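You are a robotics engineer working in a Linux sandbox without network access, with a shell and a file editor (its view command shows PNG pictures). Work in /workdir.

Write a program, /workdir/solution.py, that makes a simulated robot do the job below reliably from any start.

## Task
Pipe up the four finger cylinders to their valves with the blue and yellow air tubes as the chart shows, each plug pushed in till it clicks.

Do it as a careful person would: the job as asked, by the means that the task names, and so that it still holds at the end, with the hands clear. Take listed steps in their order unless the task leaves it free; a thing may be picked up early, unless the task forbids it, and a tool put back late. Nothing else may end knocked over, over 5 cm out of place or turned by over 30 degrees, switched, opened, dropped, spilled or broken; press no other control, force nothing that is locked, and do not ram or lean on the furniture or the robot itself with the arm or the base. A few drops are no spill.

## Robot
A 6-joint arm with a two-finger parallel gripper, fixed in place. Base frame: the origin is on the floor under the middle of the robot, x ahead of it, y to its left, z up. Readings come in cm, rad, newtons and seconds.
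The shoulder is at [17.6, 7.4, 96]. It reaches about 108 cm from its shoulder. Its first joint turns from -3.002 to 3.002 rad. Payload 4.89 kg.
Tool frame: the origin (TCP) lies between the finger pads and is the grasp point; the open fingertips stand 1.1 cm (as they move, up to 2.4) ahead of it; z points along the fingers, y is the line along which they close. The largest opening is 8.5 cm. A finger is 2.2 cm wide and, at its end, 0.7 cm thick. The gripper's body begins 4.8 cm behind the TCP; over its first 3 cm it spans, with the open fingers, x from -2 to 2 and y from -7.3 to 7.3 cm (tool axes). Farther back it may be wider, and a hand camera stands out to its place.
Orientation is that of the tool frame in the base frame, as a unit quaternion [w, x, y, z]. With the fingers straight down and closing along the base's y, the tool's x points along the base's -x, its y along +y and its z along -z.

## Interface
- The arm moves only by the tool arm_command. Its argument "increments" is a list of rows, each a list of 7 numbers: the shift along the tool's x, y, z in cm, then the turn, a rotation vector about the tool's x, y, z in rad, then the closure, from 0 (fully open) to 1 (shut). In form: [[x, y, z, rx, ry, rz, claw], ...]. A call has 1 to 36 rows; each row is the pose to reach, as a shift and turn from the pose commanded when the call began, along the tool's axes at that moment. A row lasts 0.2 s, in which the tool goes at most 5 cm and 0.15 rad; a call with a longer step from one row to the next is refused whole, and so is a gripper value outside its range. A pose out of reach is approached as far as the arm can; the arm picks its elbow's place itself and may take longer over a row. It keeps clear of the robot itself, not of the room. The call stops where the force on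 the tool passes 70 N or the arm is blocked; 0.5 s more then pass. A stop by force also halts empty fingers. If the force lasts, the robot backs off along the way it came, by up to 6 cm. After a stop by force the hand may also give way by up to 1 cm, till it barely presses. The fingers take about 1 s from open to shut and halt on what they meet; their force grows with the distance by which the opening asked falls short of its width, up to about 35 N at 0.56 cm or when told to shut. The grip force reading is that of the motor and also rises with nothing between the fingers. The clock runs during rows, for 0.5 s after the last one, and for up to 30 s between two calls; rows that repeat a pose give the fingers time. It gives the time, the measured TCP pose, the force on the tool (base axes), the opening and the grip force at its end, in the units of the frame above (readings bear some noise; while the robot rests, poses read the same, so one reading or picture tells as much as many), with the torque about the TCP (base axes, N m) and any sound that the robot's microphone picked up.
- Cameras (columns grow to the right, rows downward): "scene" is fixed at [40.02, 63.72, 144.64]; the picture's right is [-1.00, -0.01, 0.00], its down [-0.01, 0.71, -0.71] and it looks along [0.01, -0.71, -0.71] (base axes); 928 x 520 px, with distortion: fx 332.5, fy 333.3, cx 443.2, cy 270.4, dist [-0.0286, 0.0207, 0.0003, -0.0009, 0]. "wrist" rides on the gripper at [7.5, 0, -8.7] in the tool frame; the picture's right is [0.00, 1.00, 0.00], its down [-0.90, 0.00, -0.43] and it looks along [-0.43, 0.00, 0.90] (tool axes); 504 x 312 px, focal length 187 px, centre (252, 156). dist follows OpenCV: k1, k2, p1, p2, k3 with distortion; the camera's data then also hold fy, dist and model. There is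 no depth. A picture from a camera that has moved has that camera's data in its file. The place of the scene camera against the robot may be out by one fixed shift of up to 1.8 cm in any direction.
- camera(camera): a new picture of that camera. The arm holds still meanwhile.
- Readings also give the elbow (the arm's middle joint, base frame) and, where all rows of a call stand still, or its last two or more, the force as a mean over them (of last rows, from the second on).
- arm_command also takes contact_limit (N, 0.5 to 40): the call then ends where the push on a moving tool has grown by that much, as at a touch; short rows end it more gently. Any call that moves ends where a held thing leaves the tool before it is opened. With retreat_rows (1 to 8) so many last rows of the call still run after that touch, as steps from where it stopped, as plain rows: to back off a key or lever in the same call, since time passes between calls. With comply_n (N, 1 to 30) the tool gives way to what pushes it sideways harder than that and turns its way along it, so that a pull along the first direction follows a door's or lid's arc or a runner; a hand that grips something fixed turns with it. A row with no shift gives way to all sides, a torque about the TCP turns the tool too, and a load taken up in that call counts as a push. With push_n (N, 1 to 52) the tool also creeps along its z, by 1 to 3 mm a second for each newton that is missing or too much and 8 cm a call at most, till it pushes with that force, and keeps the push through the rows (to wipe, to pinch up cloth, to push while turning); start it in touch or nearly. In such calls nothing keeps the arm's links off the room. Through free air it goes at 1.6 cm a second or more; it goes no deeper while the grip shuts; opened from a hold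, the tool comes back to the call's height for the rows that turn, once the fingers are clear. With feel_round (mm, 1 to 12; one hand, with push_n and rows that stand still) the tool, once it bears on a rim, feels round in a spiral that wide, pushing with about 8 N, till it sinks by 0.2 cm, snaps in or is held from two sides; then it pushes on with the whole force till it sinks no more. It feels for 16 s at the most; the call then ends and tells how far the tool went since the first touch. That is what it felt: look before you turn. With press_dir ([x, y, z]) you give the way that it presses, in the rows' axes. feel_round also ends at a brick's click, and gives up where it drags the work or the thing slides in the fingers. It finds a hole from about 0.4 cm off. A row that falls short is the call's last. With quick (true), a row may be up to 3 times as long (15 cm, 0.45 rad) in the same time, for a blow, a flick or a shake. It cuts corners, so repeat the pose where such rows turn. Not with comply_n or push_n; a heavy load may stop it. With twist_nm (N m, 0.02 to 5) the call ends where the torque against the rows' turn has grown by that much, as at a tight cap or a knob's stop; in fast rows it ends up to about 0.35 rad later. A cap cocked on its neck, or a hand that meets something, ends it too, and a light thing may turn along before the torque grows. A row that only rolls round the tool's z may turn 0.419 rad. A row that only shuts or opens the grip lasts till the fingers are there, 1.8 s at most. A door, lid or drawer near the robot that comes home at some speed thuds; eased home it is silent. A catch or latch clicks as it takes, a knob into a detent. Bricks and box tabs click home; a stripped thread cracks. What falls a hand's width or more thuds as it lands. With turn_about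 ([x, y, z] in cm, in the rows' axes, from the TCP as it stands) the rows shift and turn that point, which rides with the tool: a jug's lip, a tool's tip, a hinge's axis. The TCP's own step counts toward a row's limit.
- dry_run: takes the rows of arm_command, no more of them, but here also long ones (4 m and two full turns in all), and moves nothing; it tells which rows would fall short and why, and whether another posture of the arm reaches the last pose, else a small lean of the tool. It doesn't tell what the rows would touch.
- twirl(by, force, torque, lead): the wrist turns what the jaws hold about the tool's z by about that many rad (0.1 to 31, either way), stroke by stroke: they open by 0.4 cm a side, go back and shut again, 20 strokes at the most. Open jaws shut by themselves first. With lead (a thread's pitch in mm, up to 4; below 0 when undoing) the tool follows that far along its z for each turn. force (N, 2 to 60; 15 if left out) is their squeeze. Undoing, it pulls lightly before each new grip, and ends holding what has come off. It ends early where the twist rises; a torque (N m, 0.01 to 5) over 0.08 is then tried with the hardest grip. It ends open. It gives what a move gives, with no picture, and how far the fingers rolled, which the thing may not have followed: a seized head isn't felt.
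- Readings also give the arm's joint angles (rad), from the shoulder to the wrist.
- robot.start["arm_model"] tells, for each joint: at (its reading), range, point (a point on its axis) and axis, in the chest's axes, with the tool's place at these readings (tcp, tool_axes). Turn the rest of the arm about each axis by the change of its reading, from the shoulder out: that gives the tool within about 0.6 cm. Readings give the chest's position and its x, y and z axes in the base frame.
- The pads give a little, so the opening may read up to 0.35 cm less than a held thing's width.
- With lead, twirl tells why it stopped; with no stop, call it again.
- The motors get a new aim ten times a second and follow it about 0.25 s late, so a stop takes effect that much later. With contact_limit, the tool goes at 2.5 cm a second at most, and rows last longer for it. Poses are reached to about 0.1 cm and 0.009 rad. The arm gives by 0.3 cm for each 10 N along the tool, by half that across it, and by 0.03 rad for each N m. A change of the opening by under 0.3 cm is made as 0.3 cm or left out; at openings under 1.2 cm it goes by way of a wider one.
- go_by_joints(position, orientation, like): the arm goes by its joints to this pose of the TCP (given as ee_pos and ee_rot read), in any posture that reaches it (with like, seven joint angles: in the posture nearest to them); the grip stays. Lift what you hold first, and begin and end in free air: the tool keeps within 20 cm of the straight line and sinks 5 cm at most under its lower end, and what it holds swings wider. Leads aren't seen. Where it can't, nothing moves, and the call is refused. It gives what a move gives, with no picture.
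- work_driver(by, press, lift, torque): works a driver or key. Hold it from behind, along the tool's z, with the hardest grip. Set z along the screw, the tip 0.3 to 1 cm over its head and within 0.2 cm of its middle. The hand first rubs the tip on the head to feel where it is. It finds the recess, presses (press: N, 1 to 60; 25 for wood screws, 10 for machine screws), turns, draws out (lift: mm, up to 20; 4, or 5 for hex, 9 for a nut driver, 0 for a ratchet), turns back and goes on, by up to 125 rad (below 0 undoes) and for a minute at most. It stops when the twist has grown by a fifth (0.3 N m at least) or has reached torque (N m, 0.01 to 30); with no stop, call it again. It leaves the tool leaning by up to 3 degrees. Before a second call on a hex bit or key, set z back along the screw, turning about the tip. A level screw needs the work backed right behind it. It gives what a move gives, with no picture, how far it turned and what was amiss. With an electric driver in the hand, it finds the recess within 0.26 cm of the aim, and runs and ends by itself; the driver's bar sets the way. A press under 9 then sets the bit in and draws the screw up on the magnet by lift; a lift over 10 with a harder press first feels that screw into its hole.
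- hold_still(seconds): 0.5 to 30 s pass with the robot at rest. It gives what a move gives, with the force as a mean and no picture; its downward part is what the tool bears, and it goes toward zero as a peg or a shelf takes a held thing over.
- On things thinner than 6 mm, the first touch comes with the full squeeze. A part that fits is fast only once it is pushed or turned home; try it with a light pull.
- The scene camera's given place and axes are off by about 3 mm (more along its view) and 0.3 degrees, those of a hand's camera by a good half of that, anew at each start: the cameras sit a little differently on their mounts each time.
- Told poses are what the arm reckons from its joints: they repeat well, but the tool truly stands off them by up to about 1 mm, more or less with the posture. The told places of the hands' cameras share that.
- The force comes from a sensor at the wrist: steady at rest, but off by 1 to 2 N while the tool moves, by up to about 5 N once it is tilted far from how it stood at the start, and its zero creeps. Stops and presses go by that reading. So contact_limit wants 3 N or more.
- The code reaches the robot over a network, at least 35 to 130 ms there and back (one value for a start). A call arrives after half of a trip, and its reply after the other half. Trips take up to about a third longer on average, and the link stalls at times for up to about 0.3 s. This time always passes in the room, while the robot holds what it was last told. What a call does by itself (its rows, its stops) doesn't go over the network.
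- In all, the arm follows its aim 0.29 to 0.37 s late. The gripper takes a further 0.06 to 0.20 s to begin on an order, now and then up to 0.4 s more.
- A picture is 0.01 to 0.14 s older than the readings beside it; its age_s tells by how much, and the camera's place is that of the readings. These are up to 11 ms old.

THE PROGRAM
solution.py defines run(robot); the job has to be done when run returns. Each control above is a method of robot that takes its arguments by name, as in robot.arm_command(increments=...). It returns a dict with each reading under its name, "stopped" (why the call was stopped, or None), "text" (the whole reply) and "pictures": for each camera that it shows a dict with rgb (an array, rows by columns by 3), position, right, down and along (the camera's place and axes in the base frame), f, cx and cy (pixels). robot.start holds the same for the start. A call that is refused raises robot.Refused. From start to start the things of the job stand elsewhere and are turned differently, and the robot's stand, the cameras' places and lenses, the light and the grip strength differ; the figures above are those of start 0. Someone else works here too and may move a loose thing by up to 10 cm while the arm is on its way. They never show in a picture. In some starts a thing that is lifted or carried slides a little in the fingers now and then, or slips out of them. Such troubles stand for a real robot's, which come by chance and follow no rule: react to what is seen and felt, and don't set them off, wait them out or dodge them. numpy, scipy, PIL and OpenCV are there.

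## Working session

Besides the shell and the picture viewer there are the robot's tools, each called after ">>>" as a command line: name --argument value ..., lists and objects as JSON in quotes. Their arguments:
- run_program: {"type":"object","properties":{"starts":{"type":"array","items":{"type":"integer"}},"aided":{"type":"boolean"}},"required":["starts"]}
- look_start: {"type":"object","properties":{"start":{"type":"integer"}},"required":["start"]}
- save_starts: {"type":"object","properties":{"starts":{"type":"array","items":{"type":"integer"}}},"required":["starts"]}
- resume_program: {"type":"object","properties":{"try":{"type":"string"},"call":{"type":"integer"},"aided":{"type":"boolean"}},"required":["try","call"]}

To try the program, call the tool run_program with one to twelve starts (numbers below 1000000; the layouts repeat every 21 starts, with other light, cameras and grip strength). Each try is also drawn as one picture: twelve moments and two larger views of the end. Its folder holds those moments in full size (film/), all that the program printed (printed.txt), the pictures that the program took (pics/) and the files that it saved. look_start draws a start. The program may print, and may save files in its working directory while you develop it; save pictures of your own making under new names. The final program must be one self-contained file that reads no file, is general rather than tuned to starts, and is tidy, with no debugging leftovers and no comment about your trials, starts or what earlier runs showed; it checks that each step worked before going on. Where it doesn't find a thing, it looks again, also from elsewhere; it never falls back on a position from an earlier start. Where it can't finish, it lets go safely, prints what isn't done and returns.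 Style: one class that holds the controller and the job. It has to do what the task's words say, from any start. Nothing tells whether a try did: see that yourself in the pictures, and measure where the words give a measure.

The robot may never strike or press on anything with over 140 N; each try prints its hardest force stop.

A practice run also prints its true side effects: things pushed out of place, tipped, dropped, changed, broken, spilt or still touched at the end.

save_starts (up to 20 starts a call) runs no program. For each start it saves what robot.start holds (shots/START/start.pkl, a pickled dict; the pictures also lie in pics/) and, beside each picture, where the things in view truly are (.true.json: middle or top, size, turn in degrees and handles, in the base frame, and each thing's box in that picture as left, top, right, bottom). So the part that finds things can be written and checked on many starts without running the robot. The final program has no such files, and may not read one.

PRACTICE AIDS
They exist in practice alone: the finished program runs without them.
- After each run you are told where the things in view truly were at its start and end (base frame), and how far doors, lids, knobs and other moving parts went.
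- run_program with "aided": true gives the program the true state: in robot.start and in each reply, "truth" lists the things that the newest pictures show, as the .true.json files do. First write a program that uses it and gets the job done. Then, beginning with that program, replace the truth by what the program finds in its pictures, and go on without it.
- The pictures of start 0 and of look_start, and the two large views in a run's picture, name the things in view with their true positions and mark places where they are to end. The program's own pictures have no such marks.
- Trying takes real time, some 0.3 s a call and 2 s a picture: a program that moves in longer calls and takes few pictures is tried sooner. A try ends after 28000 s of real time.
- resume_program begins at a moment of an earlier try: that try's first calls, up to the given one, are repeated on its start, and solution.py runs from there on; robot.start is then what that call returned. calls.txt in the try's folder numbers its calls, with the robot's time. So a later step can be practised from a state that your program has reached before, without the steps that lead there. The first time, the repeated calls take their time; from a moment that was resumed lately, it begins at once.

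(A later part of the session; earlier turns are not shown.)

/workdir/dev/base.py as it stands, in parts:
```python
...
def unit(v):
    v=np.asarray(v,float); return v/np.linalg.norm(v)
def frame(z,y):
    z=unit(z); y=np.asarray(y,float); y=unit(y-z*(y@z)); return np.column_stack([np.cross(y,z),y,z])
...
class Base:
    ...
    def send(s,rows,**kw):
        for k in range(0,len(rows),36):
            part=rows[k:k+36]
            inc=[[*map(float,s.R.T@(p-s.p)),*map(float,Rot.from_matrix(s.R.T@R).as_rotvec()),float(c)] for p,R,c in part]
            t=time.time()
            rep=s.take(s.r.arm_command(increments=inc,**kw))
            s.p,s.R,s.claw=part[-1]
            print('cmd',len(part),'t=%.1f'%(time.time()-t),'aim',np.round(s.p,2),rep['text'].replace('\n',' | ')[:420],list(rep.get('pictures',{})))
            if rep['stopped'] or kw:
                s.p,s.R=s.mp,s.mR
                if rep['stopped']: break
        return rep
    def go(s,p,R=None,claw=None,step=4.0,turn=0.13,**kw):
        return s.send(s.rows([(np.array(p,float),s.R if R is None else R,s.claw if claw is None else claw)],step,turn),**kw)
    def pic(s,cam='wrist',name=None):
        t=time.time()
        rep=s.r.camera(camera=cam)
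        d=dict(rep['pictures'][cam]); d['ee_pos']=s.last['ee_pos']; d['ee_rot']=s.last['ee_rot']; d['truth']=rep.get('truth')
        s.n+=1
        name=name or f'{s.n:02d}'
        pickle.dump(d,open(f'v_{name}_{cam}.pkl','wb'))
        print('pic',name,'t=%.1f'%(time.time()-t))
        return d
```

>>> run_program --starts '[11]' --aided true

```text
start 11: the program ran to its end; ended at 27 s after 28 calls; force stops 4, the hardest at 97 N; side effects: none; picture: runs/003_start11/film.png
truly, at the start (base frame, cm): blue air tube middle [46.2, 33.6, 74.3]; blue tube plug middle [43.5, 22.8, 74.7], turned -3.0 degrees; blue tube plug middle [47.7, 22.6, 74.7], turned -3.0 degrees; blue air tube middle [64.8, 32.7, 74.3]; blue tube plug middle [62.0, 22.0, 74.7], turned -4.0 degrees; blue tube plug middle [66.2, 21.7, 74.7], turned -4.0 degrees; blue air tube middle [54.3, -33.0, 74.3]; blue tube plug middle [53.4, -22.0, 74.7], turned -6.0 degrees; blue tube plug middle [57.5, -22.4, 74.7], turned -6.0 degrees; blue air tube middle [73.6, -33.6, 74.3]; blue tube plug middle [69.3, -23.4, 74.7], turned 12.0 degrees; blue tube plug middle [73.4, -22.5, 74.7], turned 12.0 degrees; yellow air tube middle [53.2, 35.0, 74.3]; yellow tube plug middle [52.3, 24.0, 74.7], turned 6.0 degrees; yellow tube plug middle [56.5, 24.4, 74.7], turned 6.0 degrees; yellow air tube middle [79.7, 35.0, 74.3]
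truly, at the end (base frame, cm): blue air tube middle [46.2, 33.6, 74.3]; blue tube plug middle [43.5, 22.8, 74.7], turned -3.0 degrees; blue tube plug middle [47.7, 22.6, 74.7], turned -3.0 degrees; blue air tube middle [64.8, 32.7, 74.3]; blue tube plug middle [62.0, 22.0, 74.7], turned -4.0 degrees; blue tube plug middle [66.2, 21.7, 74.7], turned -4.0 degrees; blue air tube middle [54.3, -33.0, 74.3]; blue tube plug middle [53.4, -22.0, 74.7], turned -6.0 degrees; blue tube plug middle [57.5, -22.4, 74.7], turned -6.0 degrees; blue air tube middle [73.6, -33.6, 74.3]; blue tube plug middle [69.3, -23.4, 74.7], turned 12.0 degrees; blue tube plug middle [73.4, -22.5, 74.7], turned 12.0 degrees; yellow tube plug middle [52.3, 24.0, 74.7], turned 6.0 degrees; yellow tube plug middle [56.5, 24.4, 74.7], turned 6.0 degrees; yellow air tube middle [79.7, 35.0, 74.3]; yellow tube plug middle [75.5, 24.8, 74.7], turned -11.0 degrees
ts allow a turn about the tool's z of: [3.142, -2.793] | chest position: [-0.01, -0.01, 96.01] | chest axes: [[1.0, 0.0, 0.0], [0.0, 1. []
pic 09 t=0.4
cmd 5 t=1.3 aim [46. 24. 77.] clock: 16.5 | ee_pos: [49.96, 6.15, 82.61] | ee_rot: [-0.277, 0.002, 0.961, 0.004] | force: [1.6, -10.2, 4.9] | wrist_torque: [0.71, 0.04, -0.58] | grip_width: 7.96 | grasp_force: 25.7 | joint angles: [-0.133, 0.435, 0.0, 1.866, 1.742, 1.632, -0.112] | elbow: [23.79, -1.71, 134.62] | joints allow a turn about the tool's z of: [3.142, -2.967] | chest position: [-0.01, -0.02, 96.01] | chest axes: [[1.0, 0.0, 0.0], [0.0 []
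pic 10 t=0.8
pic 11 t=1.0
cmd 7 t=1.4 aim [ 46.  24. 100.] clock: 18.9 | ee_pos: [45.77, 24.28, 99.66] | ee_rot: [-0.276, 0.0, 0.961, -0.008] | force: [0.2, 1.3, 0.1] | wrist_torque: [-0.14, 0.02, 0.04] | grip_width: 8.51 | grasp_force: 0.0 | joint angles: [0.206, 0.253, 0.0, 1.621, 1.321, 1.478, 0.178] | elbow: [16.3, 2.93, 137.11] | joints allow a turn about the tool's z of: [2.793, -3.142] | chest position: [-0.01, 0.01, 96.01] | chest axes: [[1.0, 0.0001, 0.0], [-0.0001, []
cmd 3 t=0.7 aim [ 55.  28. 100.] clock: 20.3 | ee_pos: [54.71, 28.41, 99.5] | ee_rot: [-0.177, -0.004, 0.984, -0.011] | force: [0.5, 0.8, -0.8] | wrist_torque: [-0.14, 0.09, 0.02] | grip_width: 8.51 | grasp_force: 0.1 | joint angles: [0.258, 0.37, 0.0, 1.461, 1.48, 1.503, 0.239] | elbow: [20.69, 4.6, 135.6] | joints allow a turn about the tool's z of: [2.793, -3.142] | chest position: [-0.01, 0.01, 96.01] | chest axes: [[1.0, 0.0, 0.0], [0.0, 1.0, 0 []
pic 12 t=0.4
cmd 15 t=2.0 aim [ 60. -28. 100.] clock: 24.4 | ee_pos: [60.36, -27.55, 100.64] | ee_rot: [-0.175, -0.003, 0.984, -0.01] | force: [0.6, 1.5, -0.2] | wrist_torque: [-0.19, 0.08, 0.04] | grip_width: 8.51 | grasp_force: 0.0 | joint angles: [-0.606, 0.463, 0.0, 1.311, 1.492, 1.785, -0.581] | elbow: [22.0, -10.2, 133.98] | joints allow a turn about the tool's z of: [3.491, -2.443] | chest position: [-0.01, 0.01, 96.01] | chest axes: [[1.0, -0.0001, 0.0],  []
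pic 13 t=0.8
cmd 8 t=1.8 aim [ 70.   0. 100.] clock: 26.9 | ee_pos: [70.02, 0.64, 100.14] | ee_rot: [0.258, -0.007, 0.966, -0.008] | force: [-0.6, -1.8, 1.1] | wrist_torque: [0.23, -0.02, 0.17] | grip_width: 8.51 | grasp_force: 0.1 | joint angles: [-0.243, 0.204, 0.0, 1.944, 2.66, 1.461, -0.229] | elbow: [14.6, -1.42, 137.6] | joints allow a turn about the tool's z of: [3.142, -2.793] | chest position: [-0.01, 0.01, 96.01] | chest axes: [[1.0, 0.0001, 0.0], [-0. []
pic 14 t=0.5
```

```bash
cd /workdir; ls -R runs/003_start11 | head -80; cut -c1-330 runs/003_start11/printed.txt | head -30; cat runs/003_start11/calls.txt | cut -c1-200 | head
```

```text
runs/003_start11:
calls.txt
film
film.png
pics
printed.txt
solution.py
v_01_wrist.pkl
v_02_wrist.pkl
v_03_wrist.pkl
v_04_wrist.pkl
v_05_wrist.pkl
v_06_wrist.pkl
v_07_wrist.pkl
v_08_wrist.pkl
v_09_wrist.pkl
v_10_wrist.pkl
v_11_scene.pkl
v_12_wrist.pkl
v_13_wrist.pkl
v_14_wrist.pkl

runs/003_start11/film:
00_0s.png
01_5s.png
02_5s.png
03_11s.png
04_11s.png
05_17s.png
06_17s.png
07_17s.png
08_17s.png
09_24s.png
10_24s.png
11_27s.png

runs/003_start11/pics:
000_scene.json
000_scene.png
000_wrist.json
000_wrist.png
002_wrist.json
002_wrist.png
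004_wrist.json
004_wrist.png
007_wrist.json
007_wrist.png
009_wrist.json
009_wrist.png
011_wrist.json
011_wrist.png
014_wrist.json
014_wrist.png
016_wrist.json
016_wrist.png
018_wrist.json
018_wrist.png
020_wrist.json
020_wrist.png
023_wrist.json
023_wrist.png
024_scene.json
024_scene.png
027_wrist.json
027_wrist.png
030_wrist.json
030_wrist.png
032_wrist.json
032_wrist.png
['Refused', 'start']
cmd 6 t=1.7 aim [ 60.  -2. 105.] clock: 2.0 | ee_pos: [60.0, -2.0, 105.02] | ee_rot: [0.0, 0.0, 1.0, 0.001] | force: [0.3, 0.2, 0.4] | wrist_torque: [-0.04, 0.04, 0.0] | grip_width: 8.51 | grasp_force: 0.0 | joint angles: [-0.288, 0.099, 0.0, 1.705, 1.803, 1.569, -0.288] | elbow: [10.19, -0.49, 138.3] | joints allow a turn about
pic 01 t=0.5
cmd 4 t=1.3 aim [ 60.  -2. 100.] clock: 3.6 | ee_pos: [59.98, -1.99, 100.06] | ee_rot: [-0.216, 0.001, 0.976, -0.001] | force: [0.3, 1.4, -0.2] | wrist_torque: [-0.18, 0.05, 0.07] | grip_width: 8.51 | grasp_force: 0.1 | joint angles: [-0.241, 0.377, 0.0, 1.436, 1.389, 1.672, -0.216] | elbow: [21.31, -3.01, 135.51] | joints allow
pic 02 t=0.5
cmd 3 t=0.7 aim [60. -2. 88.] clock: 5.1 | ee_pos: [59.97, -2.03, 88.05] | ee_rot: [-0.217, 0.001, 0.976, 0.0] | force: [0.3, 1.2, -0.1] | wrist_torque: [-0.16, 0.03, 0.03] | grip_width: 8.51 | grasp_force: 0.0 | joint angles: [-0.241, 0.483, 0.0, 1.609, 1.665, 1.672, -0.218] | elbow: [25.3, -4.01, 133.57] | joints allow a turn 
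pic 03 t=0.8
cmd 4 t=1.2 aim [52. -2. 84.] clock: 7.0 | ee_pos: [51.97, -1.98, 84.03] | ee_rot: [0.0, 0.001, 1.0, 0.0] | force: [0.4, 0.2, 0.4] | wrist_torque: [-0.03, 0.03, 0.01] | grip_width: 8.51 | grasp_force: 0.0 | joint angles: [-0.339, 0.194, 0.0, 2.227, 2.421, 1.571, -0.337] | elbow: [14.01, -2.09, 137.71] | joints allow a turn about
pic 04 t=0.5
cmd 3 t=0.7 aim [50.  6. 82.] clock: 8.5 | ee_pos: [50.02, 5.96, 82.19] | ee_rot: [0.002, 0.002, 1.0, 0.002] | force: [2.2, -1.9, 4.1] | wrist_torque: [0.24, 0.01, -0.07] | grip_width: 8.56 | grasp_force: 0.1 | joint angles: [-0.173, 0.204, 0.0, 2.29, 2.496, 1.567, -0.169] | elbow: [14.6, -0.8, 137.6] | joints allow a turn about
pic 05 t=0.4
cmd 7 t=1.2 aim [50.  6. 82.] clock: 10.7 | ee_pos: [50.25, 6.1, 82.57] | ee_rot: [-0.38, -0.002, 0.925, 0.01] | force: [5.9, 4.0, 16.4] | wrist_torque: [0.43, -0.06, -0.02] | grip_width: 8.56 | grasp_force: 0.2 | joint angles: [-0.127, 0.565, 0.0, 1.698, 1.487, 1.642, -0.101] | elbow: [28.69, -2.2, 131.89] | joints allow a turn
pic 06 t=0.9
cmd 7 t=0.8 aim [46. 24. 84.] clock: 12.0 | ee_pos: [49.98, 6.38, 82.5] | ee_rot: [-0.327, -0.001, 0.945, 0.008] | force: [1.5, -9.7, 2.2] | wrist_torque: [0.16, 0.02, 0.13] | grip_width: 8.49 | grasp_force: 0.1 | joint angles: [-0.126, 0.497, 0.0, 1.787, 1.62, 1.635, -0.106] | elbow: [26.19, -1.8, 133.4] | joints allow a turn a
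pic 07 t=0.4
cmd 6 t=0.6 aim [46. 24. 77.] clock: 13.2 | ee_pos: [49.89, 6.42, 82.48] | ee_rot: [-0.286, 0.002, 0.958, 0.009] | force: [-1.9, -10.1, 4.7] | wrist_torque: [0.21, 0.02, 0.0] | grip_width: 8.51 | grasp_force: 0.1 | joint angles: [-0.131, 0.445, 0.0, 1.855, 1.723, 1.625, -0.112] | elbow: [24.31, -1.7, 134.32] | joints allow a tur
pic 08 t=0.4
cmd 5 t=1.3 aim [46. 24. 77.] clock: 15.0 | ee_pos: [50.07, 5.98, 82.78] | ee_rot: [-0.28, 0.005, 0.96, 0.018] | force: [3.4, -8.1, 6.8] | wrist_torque: [0.71, 0.02, -0.48] | grip_width: 7.57 | grasp_force: 22.9 | joint angles: [-0.148, 0.436, 0.0, 1.859, 1.728, 1.613, -0.124] | elbow: [23.91, -1.9, 134.49] | joints allow a turn
pic 09 t=0.4
cmd 5 t=1.3 aim [46. 24. 77.] clock: 16.5 | ee_pos: [49.96, 6.15, 82.61] | ee_rot: [-0.277, 0.002, 0.961, 0.004] | force: [1.6, -10.2, 4.9] | wrist_torque: [0.71, 0.04, -0.58] | grip_width: 7.96 | grasp_force: 25.7 | joint angles: [-0.133, 0.435, 0.0, 1.866, 1.742, 1.632, -0.112] | elbow: [23.79, -1.71, 134.62] | joints allow a 
pic 10 t=0.8
pic 11 t=1.0
cmd 7 t=1.4 aim [ 46.  24. 100.] clock: 18.9 | ee_pos: [45.77, 24.28, 99.66] | ee_rot: [-0.276, 0.0, 0.961, -0.008] | force: [0.2, 1.3, 0.1] | wrist_torque: [-0.14, 0.02, 0.04] | grip_width: 8.51 | grasp_force: 0.0 | joint angles: [0.206, 0.253, 0.0, 1.621, 1.321, 1.478, 0.178] | elbow: [16.3, 2.93, 137.11] | joints allow a turn
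cmd 3 t=0.7 aim [ 55.  28. 100.] clock: 20.3 | ee_pos: [54.71, 28.41, 99.5] | ee_rot: [-0.177, -0.004, 0.984, -0.011] | force: [0.5, 0.8, -0.8] | wrist_torque: [-0.14, 0.09, 0.02] | grip_width: 8.51 | grasp_force: 0.1 | joint angles: [0.258, 0.37, 0.0, 1.461, 1.48, 1.503, 0.239] | elbow: [20.69, 4.6, 135.6] | joints allow a turn
pic 12 t=0.4
cmd 15 t=2.0 aim [ 60. -28. 100.] clock: 24.4 | ee_pos: [60.36, -27.55, 100.64] | ee_rot: [-0.175, -0.003, 0.984, -0.01] | force: [0.6, 1.5, -0.2] | wrist_torque: [-0.19, 0.08, 0.04] | grip_width: 8.51 | grasp_force: 0.0 | joint angles: [-0.606, 0.463, 0.0, 1.311, 1.492, 1.785, -0.581] | elbow: [22.0, -10.2, 133.98] | joints all
pic 13 t=0.8
cmd 8 t=1.8 aim [ 70.   0. 100.] clock: 26.9 | ee_pos: [70.02, 0.64, 100.14] | ee_rot: [0.258, -0.007, 0.966, -0.008] | force: [-0.6, -1.8, 1.1] | wrist_torque: [0.23, -0.02, 0.17] | grip_width: 8.51 | grasp_force: 0.1 | joint angles: [-0.243, 0.204, 0.0, 1.944, 2.66, 1.461, -0.229] | elbow: [14.6, -1.42, 137.6] | joints allow a
pic 14 t=0.5
1 2.0 s arm_command
2 2.1 s camera
3 3.6 s arm_command
4 3.7 s camera
5 5.1 s arm_command
6 5.2 s camera
7 7.0 s arm_command
8 7.1 s camera
9 8.5 s arm_command
10 8.5 s camera
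```

View /workdir/runs/003_start11/film.png

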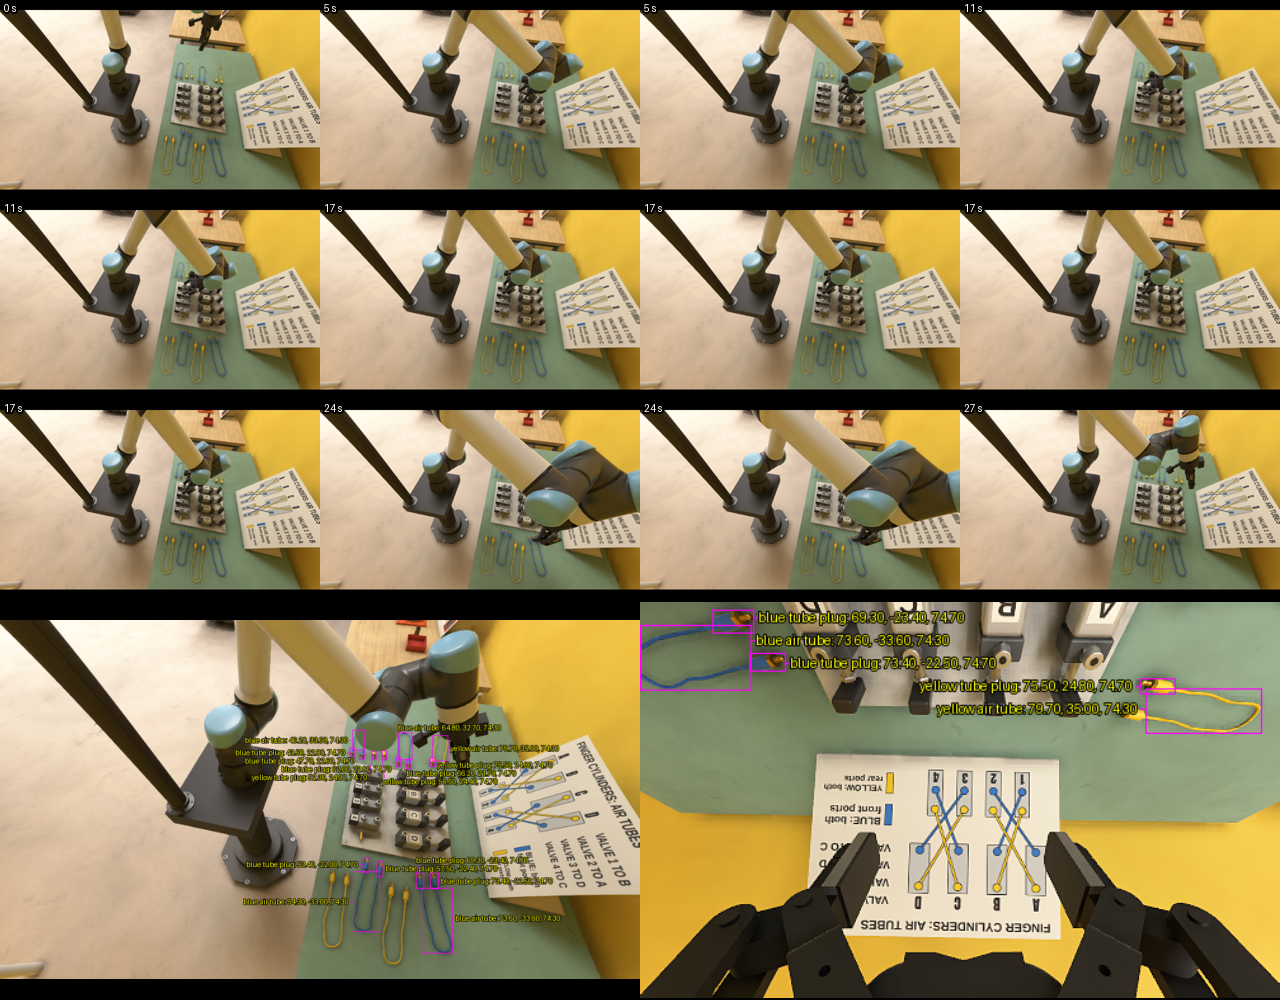

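```bash
cd /workdir; cat > dev/mont.py <<'E'
import sys,cv2,numpy as np,pickle
out=sys.argv[1]; sc=float(sys.argv[2]); cols=int(sys.argv[3])
ims=[]
for f in sys.argv[4:]:
    im=pickle.load(open(f,'rb'))['rgb'][:,:,::-1].copy() if f.endswith('pkl') else cv2.imread(f)
    im=cv2.resize(im,None,fx=sc,fy=sc,interpolation=cv2.INTER_CUBIC if sc>1 else cv2.INTER_AREA)
    cv2.putText(im,f.split('/')[-1][:-4],(5,18),0,0.6,(0,0,255),2)
    ims.append(im)
h=max(i.shape[0] for i in ims); w=max(i.shape[1] for i in ims)
ims=[cv2.copyMakeBorder(i,0,h-i.shape[0],0,w-i.shape[1],cv2.BORDER_CONSTANT) for i in ims]
while len(ims)%cols: ims.append(ims[0]*0)
cv2.imwrite(out,np.vstack([np.hstack(ims[i:i+cols]) for i in range(0,len(ims),cols)]))
E
R=runs/003_start11; python3 dev/mont.py tmp/a.png 1.8 2 $R/v_0[1-6]_wrist.pkl
```

```text
(no output)
```

View /workdir/tmp/a.png

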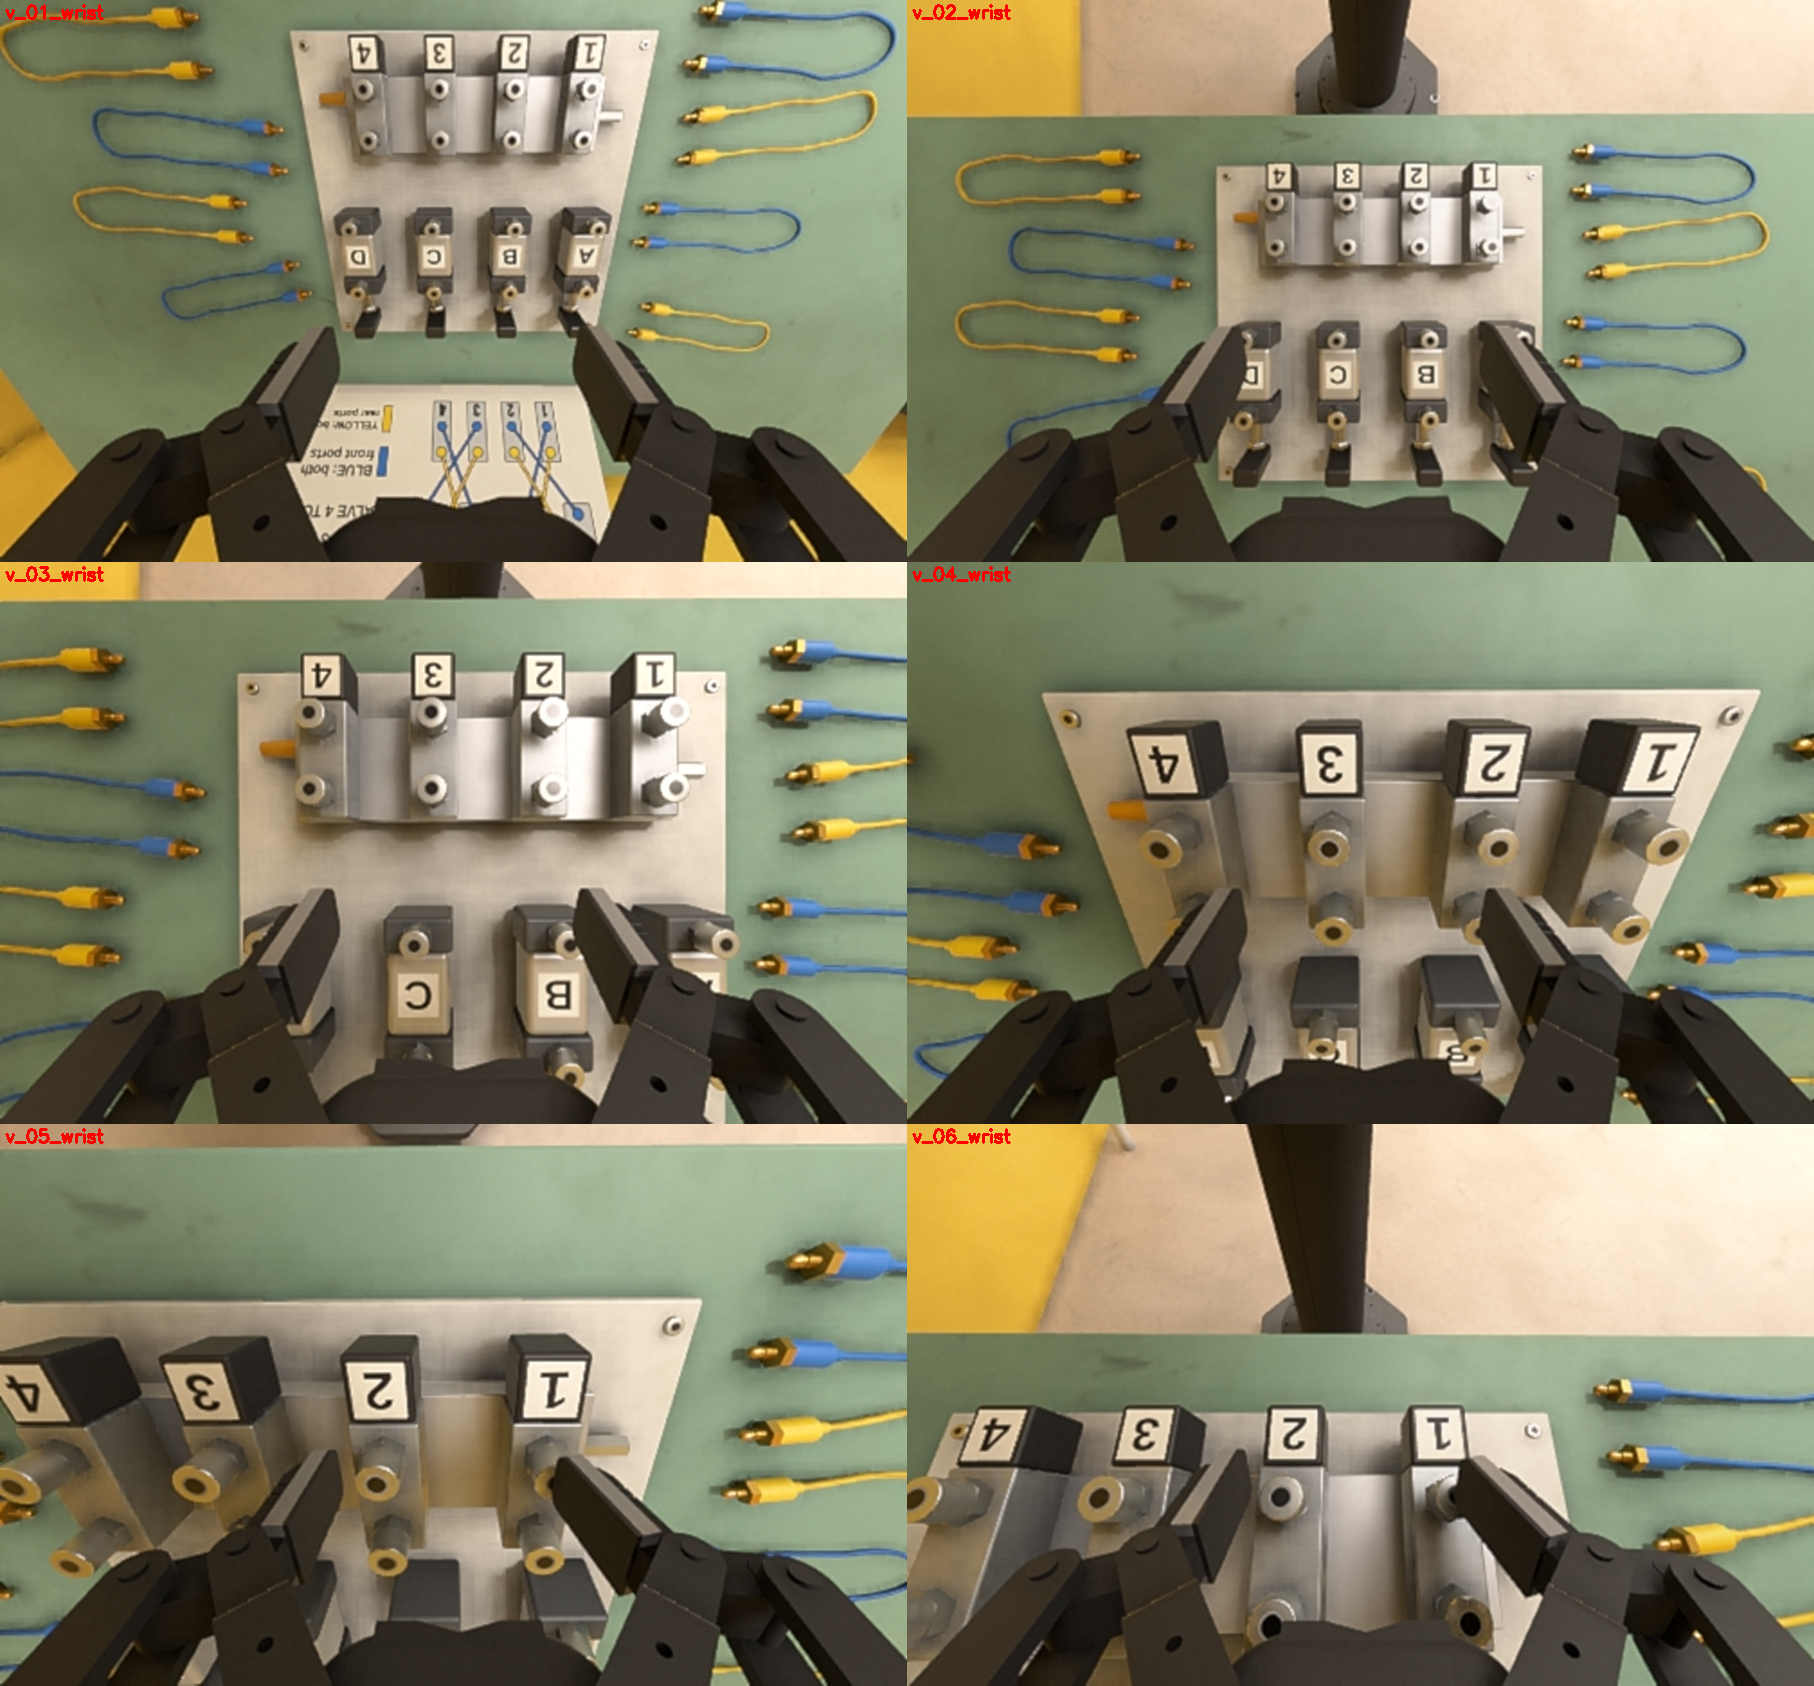

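```bash
cd /workdir; cat > dev/geo.py <<'E'
import pickle,numpy as np,cv2
def load(f): return pickle.load(open(f,'rb'))
def axes(c): return np.array([c['right'],c['down'],c['along']],float)
def ray(c,u,v):
    d=axes(c).T@np.array([(u-c['cx'])/c['f'],(v-c['cy'])/c['f'],1]); return d/np.linalg.norm(d)
def proj(c,P):
    q=(np.asarray(P,float)-c['position'])@axes(c).T
    return np.stack([c['cx']+c['f']*q[...,0]/q[...,2],c['cy']+c['f']*q[...,1]/q[...,2]],-1)
def tri(obs):
    A=np.zeros((3,3));b=np.zeros(3)
    for c,u,v in obs:
        d=ray(c,u,v);M=np.eye(3)-np.outer(d,d);A+=M;b+=M@c['position']
    P=np.linalg.solve(A,b)
    return P,[np.round(proj(c,P)-(u,v),1) for c,u,v in obs]
def ortho(c,z,x0,x1,y0,y1,s):
    X,Y=np.meshgrid(np.arange(x0,x1,s),np.arange(y0,y1,s),indexing='ij')
    uv=proj(c,np.stack([X,Y,np.full_like(X,z)],-1)).astype(np.float32)
    return cv2.remap(c['rgb'],uv[...,0]-.5,uv[...,1]-.5,cv2.INTER_CUBIC)
E
python3 - <<'E'
import sys; sys.path.insert(0,'dev')
from geo import *
V=[None]+[load(f'runs/003_start11/v_{i:02d}_wrist.pkl') for i in range(1,7)]
def o(i,x,y):
    ox=907 if i%2==0 else 0; oy=562*((i-1)//2)
    return (V[i],(x+.5-ox)/1.8,(y+.5-oy)/1.8)
pts={'4f':[o(1,365,89),o(2,1275,202),o(3,308,713),o(4,1158,849)],
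'3f':[o(1,439,89),o(2,1346,202),o(3,431,712),o(4,1328,848),o(5,196,1484)],
'2f':[o(1,515,89),o(2,1418,202),o(3,553,712),o(4,1499,848),o(5,376,1484)],
'1f':[o(1,590,89),o(3,675,712),o(4,1667,848)],
'4r':[o(1,368,141),o(2,1275,247),o(3,309,789)],
'3r':[o(1,440,141),o(2,1346,247),o(3,431,789),o(4,1333,932)],
'1r':[o(1,584,141),o(3,674,789),o(4,1631,932),o(5,544,1562)],
'Cf':[o(1,431,230),o(2,1336,340),o(3,413,944),o(4,1322,1048)],
'Bf':[o(1,515,230),o(2,1427,340),o(3,570,944),o(4,1473,1048)],
'Af':[o(1,599,230),o(3,725,944)],
'Df':[o(1,348,230),o(2,1245,340)],
'Cr':[o(1,434,294),o(2,1336,421)],
'Br':[o(1,510,294),o(2,1426,421),o(3,570,1076)],
'corner1':[o(1,659,30),o(2,1543,166),o(3,726,673),o(4,1760,689),o(5,701,1299)],
'corner4':[o(1,290,30),o(2,1217,166),o(3,238,674),o(4,1042,692)],
'cornerD':[o(1,338,331),o(2,1219,480)],
'fingerC':[o(1,436,332),o(2,1338,478)],
'lab3':[o(1,439,52),o(2,1347,176),o(3,433,675),o(4,1330,765)],
'labC':[o(1,434,256),o(2,1338,375),o(3,418,995)],
}
for k,v in pts.items():
    P,e=tri(v); print(k,np.round(P,2),np.abs(e).max())
a=ortho(V[5],74.7,40,60,18,30,0.02); b=ortho(V[6],74.7,40,60,18,30,0.02); c=ortho(V[3],74.7,40,60,18,30,0.02)
im=np.hstack([a,b,c])[:,:,::-1].copy()
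for k in range(0,36): cv2.line(im,(k*50,0),(k*50,20),(0,0,255))
for k in range(0,20): cv2.line(im,(0,k*50),(20,k*50),(0,0,255))
cv2.imwrite('tmp/a.png',im)
E
```

```text
4f [50.15 -9.46 81.42] 1.6
3f [50.14 -3.14 81.3 ] 0.6
2f [50.16  3.27 81.34] 0.5
1f [50.16  9.6  81.4 ] 0.8
4r [54.17 -9.45 81.57] 0.3
3r [54.16 -3.14 81.33] 0.2
1r [54.2   9.7  81.34] 0.2
Cf [62.47 -4.13 81.  ] 0.6
Bf [62.47  4.19 81.05] 1.1
Af [62.55 12.79 80.86] 0.1
Df [ 62.56 -12.55  80.58] 0.8
Cr [69.77 -4.1  80.98] 0.1
Br [69.75  4.2  80.97] 1.3
corner1 [44.85 17.72 74.65] 1.1
corner4 [ 44.84 -17.36  74.84] 0.4
cornerD [ 81.53 -19.37  70.57] 1.2
fingerC [76.18 -4.1  78.92] 0.0
lab3 [47.34 -3.12 79.64] 0.4
labC [66.26 -4.11 78.69] 0.3
```

View /workdir/tmp/a.png

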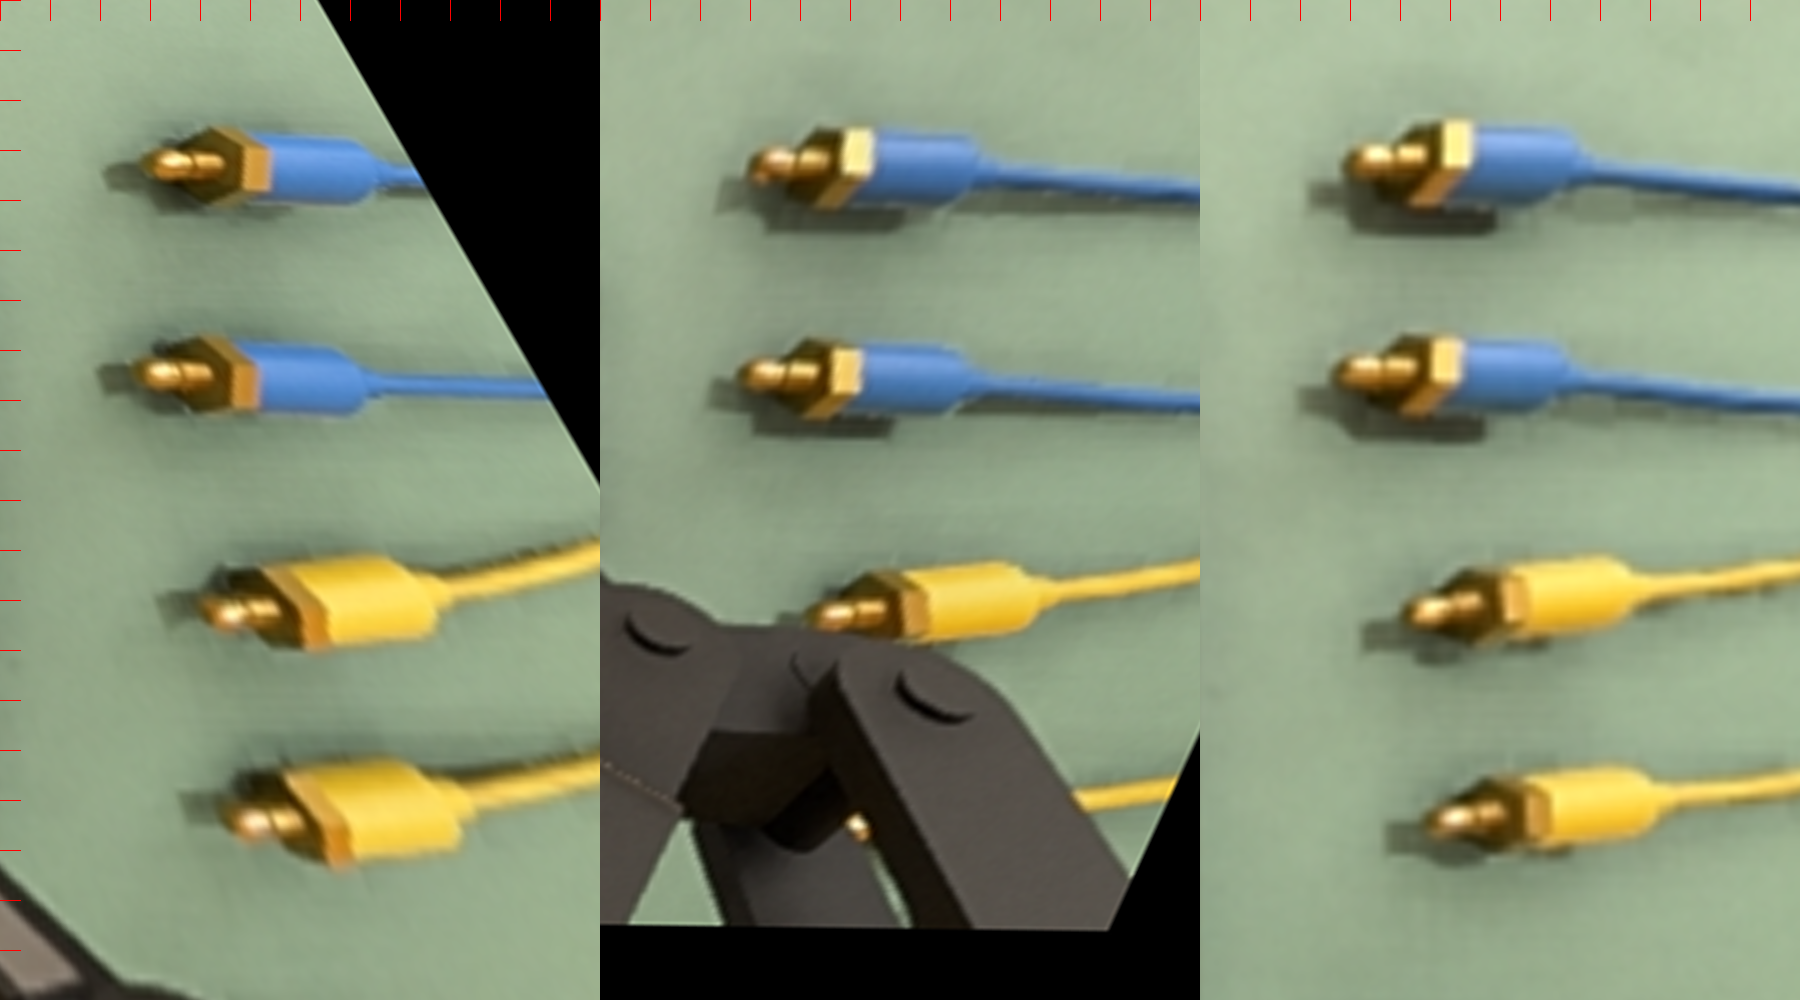

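```bash
cd /workdir; python3 - <<'E'
s=open('dev/base.py').read()
s=s.replace("""print('cmd',len(part),'t=%.1f'%(time.time()-t),'aim',np.round(s.p,2),rep['text'].replace('\\n',' | ')[:420],list(rep.get('pictures',{})))""",
"""print('cmd',len(part),'%.1f'%rep['clock'],'aim',np.round(s.p,2),'at',rep['ee_pos'],'F',rep['force'],'T',rep['wrist_torque'],'w',rep['grip_width'],rep['grasp_force'],[l for l in rep['text'].split('\\n') if l.split(':')[0] not in ('clock','ee_pos','ee_rot','force','wrist_torque','grip_width','grasp_force','joint angles','elbow','chest position','chest axes') and not l.startswith('joints allow')],[k for k in rep if k not in s.r.start])""")
s=s.replace("""print('pic',name,'t=%.1f'%(time.time()-t))""","""print('pic',name,cam)""")
open('dev/base.py','w').write(s)
E
cat dev/base.py > solution.py; cat >> solution.py <<'E'

UP=np.array([0,0,1.])
def pickpose(c,sd,al,clear=0.12):
    a=np.radians(al)
    z=sd*np.sin(a)-UP*np.cos(a); x=sd*np.cos(a)+UP*np.sin(a)
    R=np.column_stack([x,np.cross(z,x),z])
    d=0.7-clear
    corner=c-sd*0.75-UP*d+sd*d*(np.tan(a)-1/np.tan(a))/2
    return corner-2.4*z+1.1*x,R
def inspose(port,lean,al,tip):
    a=np.radians(al); lean=unit(lean)
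    z=-UP*np.sin(a)-lean*np.cos(a); x=-UP*np.cos(a)+lean*np.sin(a)
    R=np.column_stack([x,np.cross(z,x),z])
    return port-R@tip,R
def tell(rep):
    print([(t['name'][:1],t['centre'],t.get('yaw'),t.get('tilt')) for t in rep.get('truth',[]) if 'plug' in t['name']])
def run(robot):
    b=Base(robot)
    R0=frame([0,0,-1],[0,1,0])
    b.go([55,38,80],R0,claw=0.8)
    b.go([55,44,78],R0,claw=0.835)
    b.go([55,44,75],R0,step=0.15,contact_limit=4)
    b.go([55,44,85])
    al=50
    c=np.array([43.5,22.8,74.7]); sd=np.array([np.sin(np.radians(-3)),-np.cos(np.radians(-3)),0])
    p,R=pickpose(c,sd,al)
    tip=R.T@(c+1.95*sd-p); print('tip',tip)
    b.go(p+UP*6,R,claw=0.62); b.pic()
    b.go(p+UP*1.5,R); b.pic()
    b.go(p,R,step=0.5); b.pic()
    b.go(p,R,claw=1); b.pic()
    b.go(p+UP*6,R,step=1.5); b.pic(); tell(b.pic('scene'))
    port=np.array([50.15,9.6,81.35])
    q,Q=inspose(port,[-0.3,1,0],al,tip)
    b.go(p+UP*12,R,step=1.5);
    b.go(q+UP*3,Q,step=1.5); b.pic(); tell(b.pic('scene'))
    b.go(q+UP*0.5,Q,step=1); b.pic()
    for k in range(10):
        rep=b.go(q-UP*0.25*k,Q)
        if np.linalg.norm(rep['force'])>35: break
    b.pic()
    b.go(b.p,Q,claw=0.68); b.pic()
    b.go(b.p-Q[:,2]*8,Q,step=1.5); b.pic(); tell(b.pic('scene'))
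    b.go([55,20,100],R0); b.pic(); tell(b.pic('scene'))
E
```

```text
(no output)
```

>>> run_program --starts '[11]' --aided true

```text
start 11: the program ran to its end; ended at 44 s after 40 calls; force stops 0; side effects: none; picture: runs/004_start11/film.png
truly, at the start (base frame, cm): blue air tube middle [46.2, 33.6, 74.3]; blue tube plug middle [43.5, 22.8, 74.7], turned -3.0 degrees; blue tube plug middle [47.7, 22.6, 74.7], turned -3.0 degrees; blue air tube middle [64.8, 32.7, 74.3]; blue tube plug middle [62.0, 22.0, 74.7], turned -4.0 degrees; blue tube plug middle [66.2, 21.7, 74.7], turned -4.0 degrees; blue air tube middle [54.3, -33.0, 74.3]; blue tube plug middle [53.4, -22.0, 74.7], turned -6.0 degrees; blue tube plug middle [57.5, -22.4, 74.7], turned -6.0 degrees; blue air tube middle [73.6, -33.6, 74.3]; blue tube plug middle [69.3, -23.4, 74.7], turned 12.0 degrees; blue tube plug middle [73.4, -22.5, 74.7], turned 12.0 degrees; yellow air tube middle [53.2, 35.0, 74.3]; yellow tube plug middle [52.3, 24.0, 74.7], turned 6.0 degrees; yellow tube plug middle [56.5, 24.4, 74.7], turned 6.0 degrees; yellow air tube middle [79.7, 35.0, 74.3]
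truly, at the end (base frame, cm): blue air tube middle [56.0, 10.0, 81.5]; blue tube plug middle [50.3, 9.6, 82.2], turned 108.0 degrees; blue tube plug middle [48.7, 18.9, 75.0], turned -148.0 degrees; blue air tube middle [64.8, 32.7, 74.3]; blue tube plug middle [62.0, 22.0, 74.7], turned -4.0 degrees; blue tube plug middle [66.2, 21.7, 74.7], turned -4.0 degrees; blue air tube middle [54.3, -33.0, 74.3]; blue tube plug middle [53.4, -22.0, 74.7], turned -6.0 degrees; blue tube plug middle [57.5, -22.4, 74.7], turned -6.0 degrees; blue air tube middle [73.6, -33.6, 74.3]; blue tube plug middle [69.3, -23.4, 74.7], turned 12.0 degrees; blue tube plug middle [73.4, -22.5, 74.7], turned 12.0 degrees; yellow air tube middle [53.2, 35.0, 74.3]; yellow tube plug middle [52.3, 24.0, 74.7], turned 6.0 degrees; yellow tube plug middle [56.5, 24.4, 74.7], turned 6.0 degrees; yellow air tube middle [79.7, 35.0, 74.3]

cmd 1 30.5 aim [49.63 11.33 84.33] at [49.84, 11.23, 84.42] F [3.9, -5.1, 10.0] T [0.19, -0.06, 0.1] w 1.4 29.5 [] ["joints allow a turn about the tool's z of"]
cmd 1 31.5 aim [49.63 11.33 84.08] at [49.83, 11.24, 84.31] F [3.2, -4.9, 14.0] T [0.05, 0.01, 0.01] w 1.4 29.2 [] ["joints allow a turn about the tool's z of"]
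cmd 1 32.5 aim [49.63 11.33 83.83] at [49.83, 11.26, 84.25] F [2.4, -5.4, 17.2] T [0.0, 0.02, -0.01] w 1.4 29.8 [] ["joints allow a turn about the tool's z of"]
cmd 1 33.5 aim [49.63 11.33 83.58] at [49.83, 11.23, 83.85] F [2.8, -6.0, 13.8] T [0.17, 0.04, 0.04] w 1.4 30.1 ['heard: snap'] ["joints allow a turn about the tool's z of", 'heard']
cmd 1 34.5 aim [49.63 11.33 83.33] at [49.83, 11.23, 83.84] F [1.3, -6.3, 19.1] T [0.1, 0.02, 0.04] w 1.4 29.3 [] ["joints allow a turn about the tool's z of"]
cmd 1 35.4 aim [49.63 11.33 83.08] at [49.83, 11.25, 83.83] F [0.0, -7.2, 27.8] T [0.02, 0.09, -0.04] w 1.4 29.7 [] ["joints allow a turn about the tool's z of"]
cmd 1 36.4 aim [49.63 11.33 82.83] at [49.82, 11.26, 83.82] F [-1.2, -8.0, 33.6] T [-0.09, 0.1, -0.06] w 1.4 29.9 [] ["joints allow a turn about the tool's z of"]
pic 10 wrist
cmd 1 38.7 aim [49.63 11.33 82.83] at [49.82, 11.26, 83.83] F [0.9, -1.9, 2.5] T [0.42, 0.14, 0.0] w 2.69 0.1 ['mean force: [0.86, -2.17, 2.8]'] ['mean force', "joints allow a turn about the tool's z of"]
pic 11 wrist
cmd 6 40.8 aim [48.15 16.25 88.96] at [48.18, 16.18, 88.86] F [0.7, -2.1, 1.9] T [0.39, 0.1, 0.02] w 2.69 0.1 [] ["joints allow a turn about the tool's z of"]
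pic 12 wrist
pic 13 scene
[('b', [50.3, 9.6, 82.2], 108.0, 1), ('b', [48.7, 18.9, 75.0], -148.0, 66), ('b', [62.0, 22.0, 74.7], -4.0, 90), ('b', [66.2, 21.7, 74.7], -4.0, 90), ('b', [53.4, -22.0, 74.7], -6.0, 90), ('b', [57.5, -22.4, 74.7], -6.0, 90), ('b', [69.3, -23.4, 74.7], 12.0, 90), ('b', [73.4, -22.5, 74.7], 12.0, 90), ('y', [52.3, 24.0, 74.7], 6.0, 90), ('y', [56.5, 24.4, 74.7], 6.0, 90)]
cmd 12 44.2 aim [ 55.  20. 100.] at [54.97, 19.96, 99.94] F [0.2, 0.5, 0.0] T [-0.08, 0.02, 0.01] w 2.69 0.1 [] ["joints allow a turn about the tool's z of"]
pic 14 wrist
pic 15 scene
[('b', [50.3, 9.6, 82.2], 108.0, 1), ('b', [48.7, 18.9, 75.0], -148.0, 66), ('b', [62.0, 22.0, 74.7], -4.0, 90), ('b', [66.2, 21.7, 74.7], -4.0, 90), ('b', [53.4, -22.0, 74.7], -6.0, 90), ('b', [57.5, -22.4, 74.7], -6.0, 90), ('b', [69.3, -23.4, 74.7], 12.0, 90), ('b', [73.4, -22.5, 74.7], 12.0, 90), ('y', [52.3, 24.0, 74.7], 6.0, 90), ('y', [56.5, 24.4, 74.7], 6.0, 90)]
```

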